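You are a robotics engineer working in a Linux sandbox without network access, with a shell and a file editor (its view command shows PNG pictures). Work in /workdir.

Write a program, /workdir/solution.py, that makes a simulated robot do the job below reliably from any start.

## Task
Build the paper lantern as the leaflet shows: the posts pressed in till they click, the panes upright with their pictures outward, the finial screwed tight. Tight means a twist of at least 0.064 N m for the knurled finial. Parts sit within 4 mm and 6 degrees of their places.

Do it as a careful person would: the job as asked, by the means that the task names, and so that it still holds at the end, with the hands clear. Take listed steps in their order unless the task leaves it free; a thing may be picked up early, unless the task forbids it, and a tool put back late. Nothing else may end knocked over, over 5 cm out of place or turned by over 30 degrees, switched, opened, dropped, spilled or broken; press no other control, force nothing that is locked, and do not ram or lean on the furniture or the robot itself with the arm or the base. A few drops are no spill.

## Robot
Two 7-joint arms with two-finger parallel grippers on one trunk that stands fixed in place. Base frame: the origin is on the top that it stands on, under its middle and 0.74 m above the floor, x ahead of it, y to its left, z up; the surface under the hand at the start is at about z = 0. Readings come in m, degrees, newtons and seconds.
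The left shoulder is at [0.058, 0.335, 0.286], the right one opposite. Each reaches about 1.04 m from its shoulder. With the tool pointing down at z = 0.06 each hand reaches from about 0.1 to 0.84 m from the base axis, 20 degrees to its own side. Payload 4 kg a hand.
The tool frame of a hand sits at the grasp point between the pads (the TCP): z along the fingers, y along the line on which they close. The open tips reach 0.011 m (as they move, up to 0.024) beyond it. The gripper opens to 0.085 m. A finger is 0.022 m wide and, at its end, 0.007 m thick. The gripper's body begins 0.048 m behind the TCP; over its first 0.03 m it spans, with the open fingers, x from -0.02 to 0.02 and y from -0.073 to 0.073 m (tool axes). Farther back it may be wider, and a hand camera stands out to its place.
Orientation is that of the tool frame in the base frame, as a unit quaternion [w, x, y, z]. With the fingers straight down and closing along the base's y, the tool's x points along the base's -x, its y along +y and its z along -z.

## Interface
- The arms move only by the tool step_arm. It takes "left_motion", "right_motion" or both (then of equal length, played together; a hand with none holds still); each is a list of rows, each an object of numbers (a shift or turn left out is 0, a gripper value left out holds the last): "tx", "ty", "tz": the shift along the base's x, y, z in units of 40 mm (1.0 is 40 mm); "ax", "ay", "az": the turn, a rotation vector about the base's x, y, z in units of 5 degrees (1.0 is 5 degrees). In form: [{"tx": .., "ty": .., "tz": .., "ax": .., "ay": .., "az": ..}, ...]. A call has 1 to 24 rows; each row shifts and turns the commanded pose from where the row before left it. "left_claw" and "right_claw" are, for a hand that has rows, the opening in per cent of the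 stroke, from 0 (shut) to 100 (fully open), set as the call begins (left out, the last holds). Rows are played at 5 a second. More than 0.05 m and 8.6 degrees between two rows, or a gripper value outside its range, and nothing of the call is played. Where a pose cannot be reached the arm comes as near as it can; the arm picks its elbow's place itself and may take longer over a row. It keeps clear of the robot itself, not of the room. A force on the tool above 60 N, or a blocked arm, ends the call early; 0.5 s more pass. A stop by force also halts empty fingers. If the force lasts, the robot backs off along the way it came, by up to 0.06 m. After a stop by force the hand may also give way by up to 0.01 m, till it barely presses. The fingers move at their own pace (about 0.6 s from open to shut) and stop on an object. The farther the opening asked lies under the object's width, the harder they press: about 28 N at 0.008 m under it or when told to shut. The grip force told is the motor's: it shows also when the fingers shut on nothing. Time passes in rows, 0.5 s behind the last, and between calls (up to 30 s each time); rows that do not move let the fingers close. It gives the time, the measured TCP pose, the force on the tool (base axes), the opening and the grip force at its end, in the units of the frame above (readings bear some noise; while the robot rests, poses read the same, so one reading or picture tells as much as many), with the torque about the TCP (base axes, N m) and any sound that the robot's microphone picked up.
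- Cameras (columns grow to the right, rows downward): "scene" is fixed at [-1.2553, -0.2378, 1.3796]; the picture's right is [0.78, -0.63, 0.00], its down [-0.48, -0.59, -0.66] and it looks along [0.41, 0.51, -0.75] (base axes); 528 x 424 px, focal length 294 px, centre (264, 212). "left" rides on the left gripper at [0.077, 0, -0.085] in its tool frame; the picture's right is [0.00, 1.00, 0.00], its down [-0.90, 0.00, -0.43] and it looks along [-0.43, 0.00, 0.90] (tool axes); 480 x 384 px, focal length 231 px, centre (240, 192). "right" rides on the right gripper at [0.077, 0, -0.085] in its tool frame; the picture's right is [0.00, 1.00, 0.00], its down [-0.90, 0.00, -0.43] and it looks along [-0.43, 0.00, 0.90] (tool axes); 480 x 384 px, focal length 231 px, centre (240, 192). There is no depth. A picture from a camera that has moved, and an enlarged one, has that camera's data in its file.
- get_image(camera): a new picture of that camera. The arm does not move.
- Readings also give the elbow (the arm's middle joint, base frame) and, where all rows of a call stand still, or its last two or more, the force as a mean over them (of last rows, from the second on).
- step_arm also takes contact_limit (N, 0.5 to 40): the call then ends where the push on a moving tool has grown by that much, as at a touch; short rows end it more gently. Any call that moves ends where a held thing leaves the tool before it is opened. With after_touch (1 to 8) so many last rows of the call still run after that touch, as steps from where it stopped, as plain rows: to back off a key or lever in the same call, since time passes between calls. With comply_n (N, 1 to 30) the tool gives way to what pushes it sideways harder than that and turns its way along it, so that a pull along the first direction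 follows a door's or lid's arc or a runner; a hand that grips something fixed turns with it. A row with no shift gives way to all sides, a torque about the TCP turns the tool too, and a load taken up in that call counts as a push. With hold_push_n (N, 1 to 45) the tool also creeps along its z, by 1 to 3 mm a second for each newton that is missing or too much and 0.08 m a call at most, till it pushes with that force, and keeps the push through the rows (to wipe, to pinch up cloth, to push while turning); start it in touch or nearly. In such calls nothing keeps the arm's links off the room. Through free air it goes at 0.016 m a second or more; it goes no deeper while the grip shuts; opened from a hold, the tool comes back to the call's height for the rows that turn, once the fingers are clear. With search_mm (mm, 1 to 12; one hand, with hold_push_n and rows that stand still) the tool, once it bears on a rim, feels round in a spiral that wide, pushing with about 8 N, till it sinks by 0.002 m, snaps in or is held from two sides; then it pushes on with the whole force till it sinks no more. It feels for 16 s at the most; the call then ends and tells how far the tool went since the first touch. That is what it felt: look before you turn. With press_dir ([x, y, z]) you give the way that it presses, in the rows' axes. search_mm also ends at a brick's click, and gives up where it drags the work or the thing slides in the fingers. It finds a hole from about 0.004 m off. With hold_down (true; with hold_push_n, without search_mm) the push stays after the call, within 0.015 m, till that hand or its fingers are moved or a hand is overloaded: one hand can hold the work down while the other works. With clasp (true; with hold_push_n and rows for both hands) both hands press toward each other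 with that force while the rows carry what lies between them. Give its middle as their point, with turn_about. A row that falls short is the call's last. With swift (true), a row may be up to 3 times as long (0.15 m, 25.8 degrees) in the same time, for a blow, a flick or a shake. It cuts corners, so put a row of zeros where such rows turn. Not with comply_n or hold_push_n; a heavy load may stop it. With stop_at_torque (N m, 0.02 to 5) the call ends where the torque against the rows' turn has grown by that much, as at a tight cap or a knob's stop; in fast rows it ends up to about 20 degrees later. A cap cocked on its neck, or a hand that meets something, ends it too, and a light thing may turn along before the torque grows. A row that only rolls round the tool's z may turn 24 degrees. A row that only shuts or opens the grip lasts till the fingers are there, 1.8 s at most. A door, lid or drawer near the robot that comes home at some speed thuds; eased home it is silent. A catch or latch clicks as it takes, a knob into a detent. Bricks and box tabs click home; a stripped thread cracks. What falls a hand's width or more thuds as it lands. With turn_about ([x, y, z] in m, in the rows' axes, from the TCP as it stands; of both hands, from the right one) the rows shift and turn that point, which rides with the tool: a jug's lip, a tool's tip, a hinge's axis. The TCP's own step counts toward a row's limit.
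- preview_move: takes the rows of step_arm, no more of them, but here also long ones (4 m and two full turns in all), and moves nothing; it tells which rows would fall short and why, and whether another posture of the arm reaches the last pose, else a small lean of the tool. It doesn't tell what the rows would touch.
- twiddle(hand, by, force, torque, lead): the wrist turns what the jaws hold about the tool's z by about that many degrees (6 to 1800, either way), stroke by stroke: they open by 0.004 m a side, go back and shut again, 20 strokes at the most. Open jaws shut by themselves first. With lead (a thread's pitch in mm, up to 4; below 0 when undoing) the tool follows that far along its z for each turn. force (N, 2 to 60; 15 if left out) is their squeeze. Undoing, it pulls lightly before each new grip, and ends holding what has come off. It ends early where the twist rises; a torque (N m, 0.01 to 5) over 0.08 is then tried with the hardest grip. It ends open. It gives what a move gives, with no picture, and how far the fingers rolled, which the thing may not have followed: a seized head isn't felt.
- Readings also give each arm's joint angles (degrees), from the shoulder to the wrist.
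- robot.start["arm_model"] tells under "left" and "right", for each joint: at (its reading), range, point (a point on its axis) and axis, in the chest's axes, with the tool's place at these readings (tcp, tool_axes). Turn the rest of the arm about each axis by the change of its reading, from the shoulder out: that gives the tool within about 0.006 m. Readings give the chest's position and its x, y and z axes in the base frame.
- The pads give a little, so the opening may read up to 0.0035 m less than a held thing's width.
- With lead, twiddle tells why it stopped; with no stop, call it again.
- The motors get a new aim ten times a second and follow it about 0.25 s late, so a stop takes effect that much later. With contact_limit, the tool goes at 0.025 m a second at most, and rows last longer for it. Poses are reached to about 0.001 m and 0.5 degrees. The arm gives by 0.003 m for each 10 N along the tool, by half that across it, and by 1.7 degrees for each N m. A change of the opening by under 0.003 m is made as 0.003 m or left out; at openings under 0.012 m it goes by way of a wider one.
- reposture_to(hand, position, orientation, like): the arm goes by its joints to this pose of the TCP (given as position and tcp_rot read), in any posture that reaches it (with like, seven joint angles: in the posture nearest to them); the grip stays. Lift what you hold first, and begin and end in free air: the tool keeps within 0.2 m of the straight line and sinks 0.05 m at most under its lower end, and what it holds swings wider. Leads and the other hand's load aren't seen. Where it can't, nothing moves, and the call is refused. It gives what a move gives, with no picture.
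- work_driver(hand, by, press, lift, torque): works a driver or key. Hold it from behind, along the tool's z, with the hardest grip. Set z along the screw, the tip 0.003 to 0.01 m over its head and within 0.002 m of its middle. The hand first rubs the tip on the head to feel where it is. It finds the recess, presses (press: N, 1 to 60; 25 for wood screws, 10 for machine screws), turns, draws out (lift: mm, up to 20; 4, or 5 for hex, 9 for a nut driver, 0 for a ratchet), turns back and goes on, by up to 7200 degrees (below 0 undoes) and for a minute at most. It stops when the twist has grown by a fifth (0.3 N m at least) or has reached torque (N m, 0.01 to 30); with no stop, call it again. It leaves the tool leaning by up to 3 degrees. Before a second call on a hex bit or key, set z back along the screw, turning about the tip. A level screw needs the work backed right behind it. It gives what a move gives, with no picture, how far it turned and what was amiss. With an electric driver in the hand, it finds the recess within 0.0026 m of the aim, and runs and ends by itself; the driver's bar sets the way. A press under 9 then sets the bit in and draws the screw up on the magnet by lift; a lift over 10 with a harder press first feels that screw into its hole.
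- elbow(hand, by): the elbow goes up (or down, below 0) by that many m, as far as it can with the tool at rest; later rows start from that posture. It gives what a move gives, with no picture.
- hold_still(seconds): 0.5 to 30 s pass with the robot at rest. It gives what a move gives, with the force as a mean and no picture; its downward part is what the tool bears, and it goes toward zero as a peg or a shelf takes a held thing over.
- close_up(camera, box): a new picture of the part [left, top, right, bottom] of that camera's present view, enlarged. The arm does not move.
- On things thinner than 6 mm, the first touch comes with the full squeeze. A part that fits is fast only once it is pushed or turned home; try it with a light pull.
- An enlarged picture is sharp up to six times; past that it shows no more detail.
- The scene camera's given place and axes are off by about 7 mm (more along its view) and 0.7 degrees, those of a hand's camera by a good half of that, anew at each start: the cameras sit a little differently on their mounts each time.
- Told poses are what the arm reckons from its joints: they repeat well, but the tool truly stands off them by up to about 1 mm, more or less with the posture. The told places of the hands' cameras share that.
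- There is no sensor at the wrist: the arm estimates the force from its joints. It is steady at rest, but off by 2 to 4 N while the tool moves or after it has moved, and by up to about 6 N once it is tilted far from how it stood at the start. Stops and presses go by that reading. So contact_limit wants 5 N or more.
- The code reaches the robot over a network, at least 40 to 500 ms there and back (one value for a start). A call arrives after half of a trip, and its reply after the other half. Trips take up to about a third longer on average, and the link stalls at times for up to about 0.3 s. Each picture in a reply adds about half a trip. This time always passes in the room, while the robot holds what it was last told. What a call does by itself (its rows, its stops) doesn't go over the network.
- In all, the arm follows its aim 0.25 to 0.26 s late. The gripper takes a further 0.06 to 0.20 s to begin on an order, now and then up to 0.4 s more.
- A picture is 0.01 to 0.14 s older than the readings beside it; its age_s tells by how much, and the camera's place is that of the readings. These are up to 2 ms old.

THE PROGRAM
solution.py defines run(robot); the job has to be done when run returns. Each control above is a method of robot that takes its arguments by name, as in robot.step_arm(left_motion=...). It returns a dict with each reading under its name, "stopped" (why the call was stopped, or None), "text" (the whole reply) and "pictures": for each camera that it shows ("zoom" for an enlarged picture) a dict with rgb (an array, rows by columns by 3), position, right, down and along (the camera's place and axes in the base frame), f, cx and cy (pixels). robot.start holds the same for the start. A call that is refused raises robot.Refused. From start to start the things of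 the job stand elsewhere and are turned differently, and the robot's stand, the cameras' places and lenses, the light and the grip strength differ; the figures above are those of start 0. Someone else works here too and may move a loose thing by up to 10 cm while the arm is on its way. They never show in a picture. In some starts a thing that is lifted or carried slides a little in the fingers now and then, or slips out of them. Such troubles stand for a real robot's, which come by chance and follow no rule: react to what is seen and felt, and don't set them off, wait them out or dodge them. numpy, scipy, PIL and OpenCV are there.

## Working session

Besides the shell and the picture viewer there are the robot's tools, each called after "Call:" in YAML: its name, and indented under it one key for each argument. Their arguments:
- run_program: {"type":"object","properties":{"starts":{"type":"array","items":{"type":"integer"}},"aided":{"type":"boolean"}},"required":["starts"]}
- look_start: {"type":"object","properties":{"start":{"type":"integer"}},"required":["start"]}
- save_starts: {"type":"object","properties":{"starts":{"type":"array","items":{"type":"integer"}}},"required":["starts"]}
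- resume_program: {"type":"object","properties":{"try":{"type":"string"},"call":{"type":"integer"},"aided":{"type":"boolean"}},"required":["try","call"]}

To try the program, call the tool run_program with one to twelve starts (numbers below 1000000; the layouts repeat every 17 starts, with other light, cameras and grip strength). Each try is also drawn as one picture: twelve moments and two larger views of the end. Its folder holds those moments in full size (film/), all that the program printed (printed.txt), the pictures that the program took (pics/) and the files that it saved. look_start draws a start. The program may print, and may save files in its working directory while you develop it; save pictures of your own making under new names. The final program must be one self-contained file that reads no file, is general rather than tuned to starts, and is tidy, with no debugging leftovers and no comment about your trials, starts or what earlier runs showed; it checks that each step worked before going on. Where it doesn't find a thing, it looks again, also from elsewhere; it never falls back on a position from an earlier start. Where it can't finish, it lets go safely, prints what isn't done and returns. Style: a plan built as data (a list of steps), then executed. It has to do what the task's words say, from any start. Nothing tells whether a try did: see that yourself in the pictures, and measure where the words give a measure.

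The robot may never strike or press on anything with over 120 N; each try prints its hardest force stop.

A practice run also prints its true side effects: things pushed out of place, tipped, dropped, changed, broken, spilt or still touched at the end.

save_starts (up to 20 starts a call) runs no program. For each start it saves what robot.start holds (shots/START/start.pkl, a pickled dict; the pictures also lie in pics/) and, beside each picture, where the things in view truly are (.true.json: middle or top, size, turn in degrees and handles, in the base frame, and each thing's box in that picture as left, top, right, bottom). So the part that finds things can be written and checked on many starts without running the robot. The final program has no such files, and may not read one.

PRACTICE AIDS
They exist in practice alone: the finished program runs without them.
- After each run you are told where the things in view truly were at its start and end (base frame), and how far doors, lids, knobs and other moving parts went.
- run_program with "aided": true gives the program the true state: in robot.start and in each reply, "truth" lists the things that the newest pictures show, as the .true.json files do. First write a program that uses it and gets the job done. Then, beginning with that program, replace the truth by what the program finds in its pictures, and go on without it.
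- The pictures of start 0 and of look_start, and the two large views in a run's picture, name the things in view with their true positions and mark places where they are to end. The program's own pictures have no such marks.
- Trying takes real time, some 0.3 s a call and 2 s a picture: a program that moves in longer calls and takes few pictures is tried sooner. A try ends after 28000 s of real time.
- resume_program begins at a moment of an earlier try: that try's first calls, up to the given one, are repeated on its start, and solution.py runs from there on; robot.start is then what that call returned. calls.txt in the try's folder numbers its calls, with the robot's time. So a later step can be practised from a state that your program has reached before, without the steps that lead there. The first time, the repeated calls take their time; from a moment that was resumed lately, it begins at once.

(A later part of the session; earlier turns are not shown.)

View /workdir/my/end_084.png

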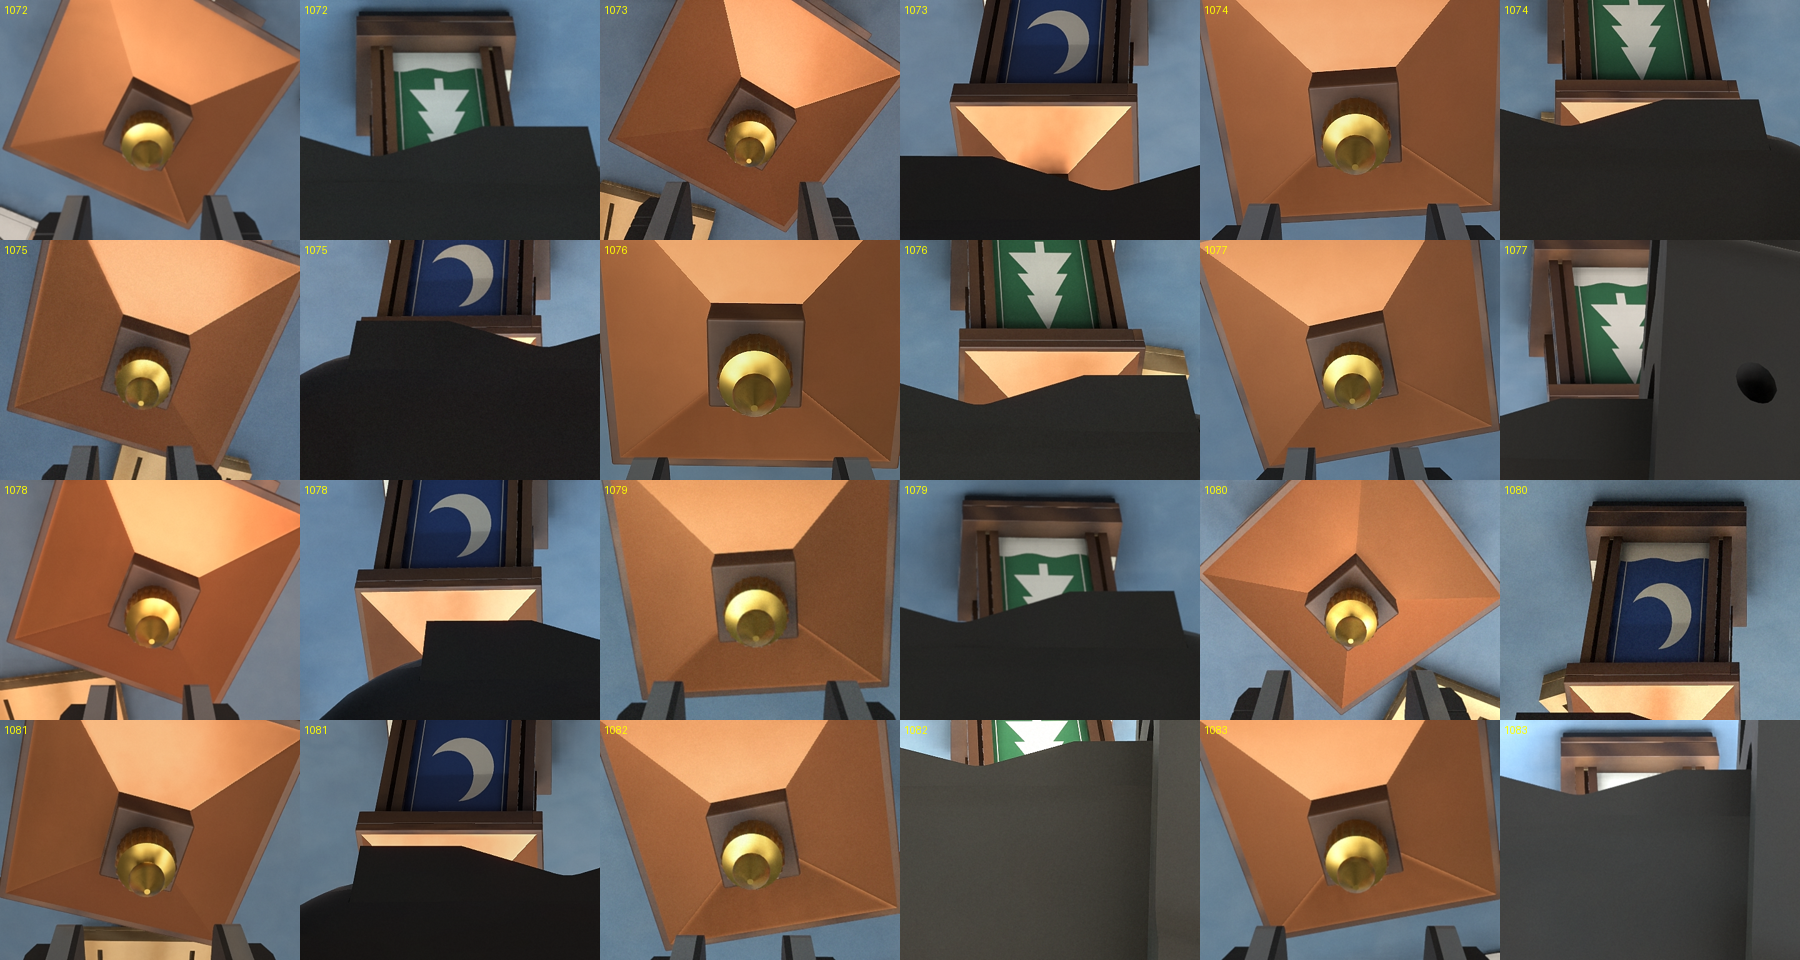

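View /workdir/runs/084_start1079/film.png

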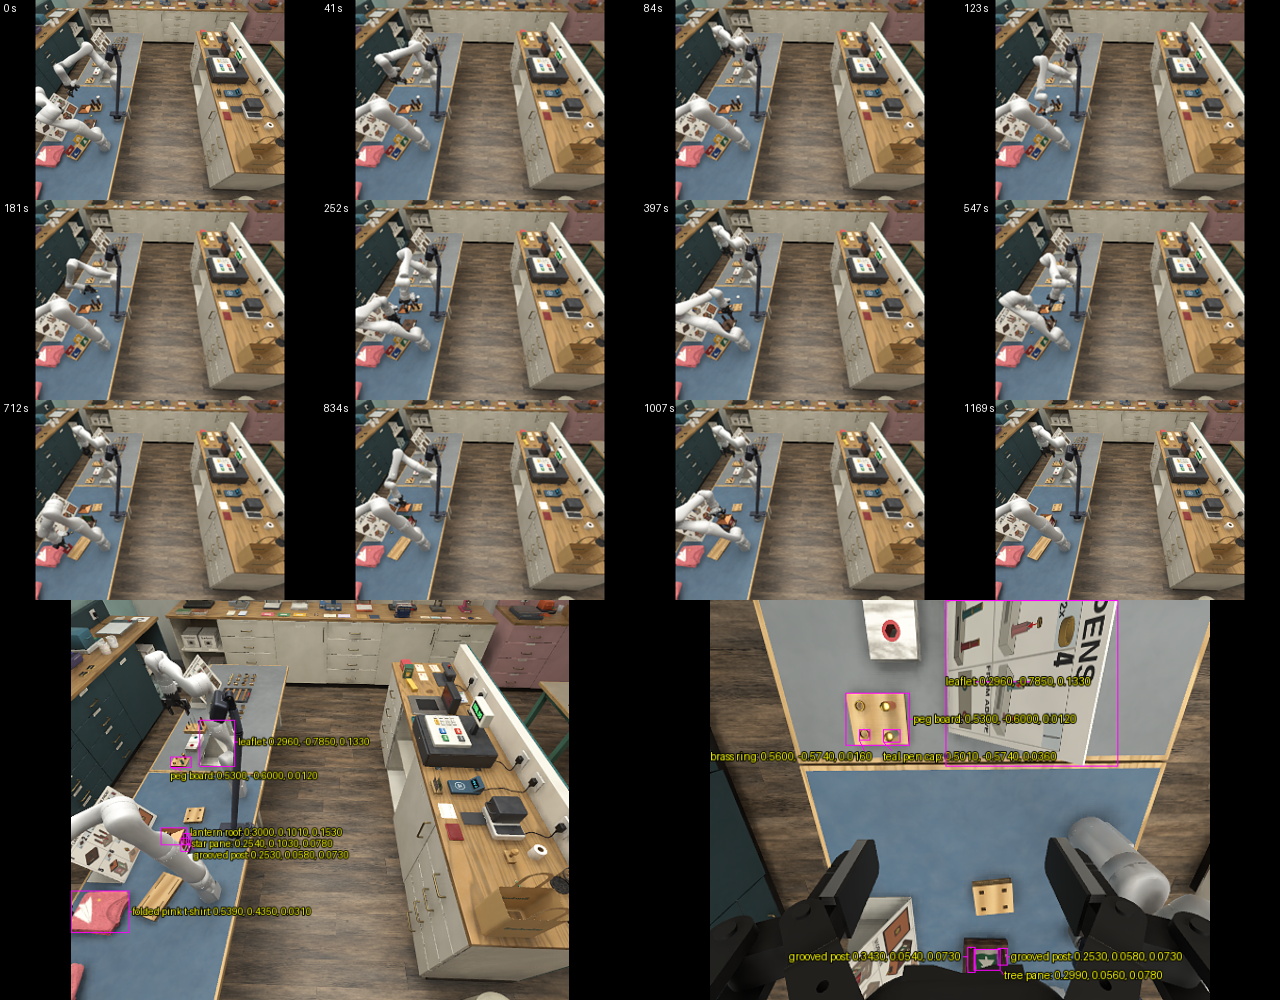

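```bash
cd /workdir && sed -n 1,45p solution.py; echo ...; grep -n -i "open(\|pickle\|imwrite\|truth\|_LOG\|debug\|TODO\|practice\|start [0-9]\|run [0-9]" solution.py; grep -n "print(" solution.py; awk 'length>100' solution.py | wc -l; cmp solution.py runs/084_start1075/solution.py && echo "identical to the tested file"; cat runs/084_start10*/printed.txt | sort | uniq -c
```

```text
"""Builds the paper lantern: posts, tea light, panes, roof and finial.

The hand cameras find every part by its colour and outline and measure it again in the
fingers. The job is a list of steps; each step is checked before the next one begins.
Lengths are in metres, angles in degrees, poses are 4 x 4 matrices in the base frame.
"""
import collections
import contextlib
import dataclasses
import functools
import heapq
import itertools
import math

import cv2
import numpy as np
from scipy.ndimage import gaussian_filter, map_coordinates
from scipy.spatial import ConvexHull
from scipy.spatial.transform import Rotation
from scipy.special import expit

MM = 0.001
UP = np.array([0.0, 0.0, 1.0])
WORK_CENTRE, WORK_RADIUS = np.array([0.3, 0.0, 0.0]), 0.58
STROKE, LONG_STEP = 0.085, 0.048
STILL = {"tx": 0.0}


class Trouble(Exception):
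    """An action did not turn out as it should."""


class NoGrasp(Trouble):
    """No hand can take a part from where it is to where it should go."""


# ---------------------------------------------------------------- poses

def shift(x=0.0, y=0.0, z=0.0):
    pose = np.eye(4)
    pose[:3, 3] = x, y, z
    return pose


def turn(x=0.0, y=0.0, z=0.0):
...
2808:            print(f"{name}: {trouble}")
2819:            print("Not done:", "; ".join(name for name, *_ in PLAN[index:]))
2821:    print("The lantern is built.")
0
identical to the tested file
     12 The lantern is built.
      1 pressing in post 2: the post has left the fingers
      1 pressing in post 2: the post is not seen in its place
      2 putting on the roof: the roof has left the fingers
      1 sliding in the moon pane: the moon pane has left the fingers
      2 standing the finial up: the finial has left the fingers
```

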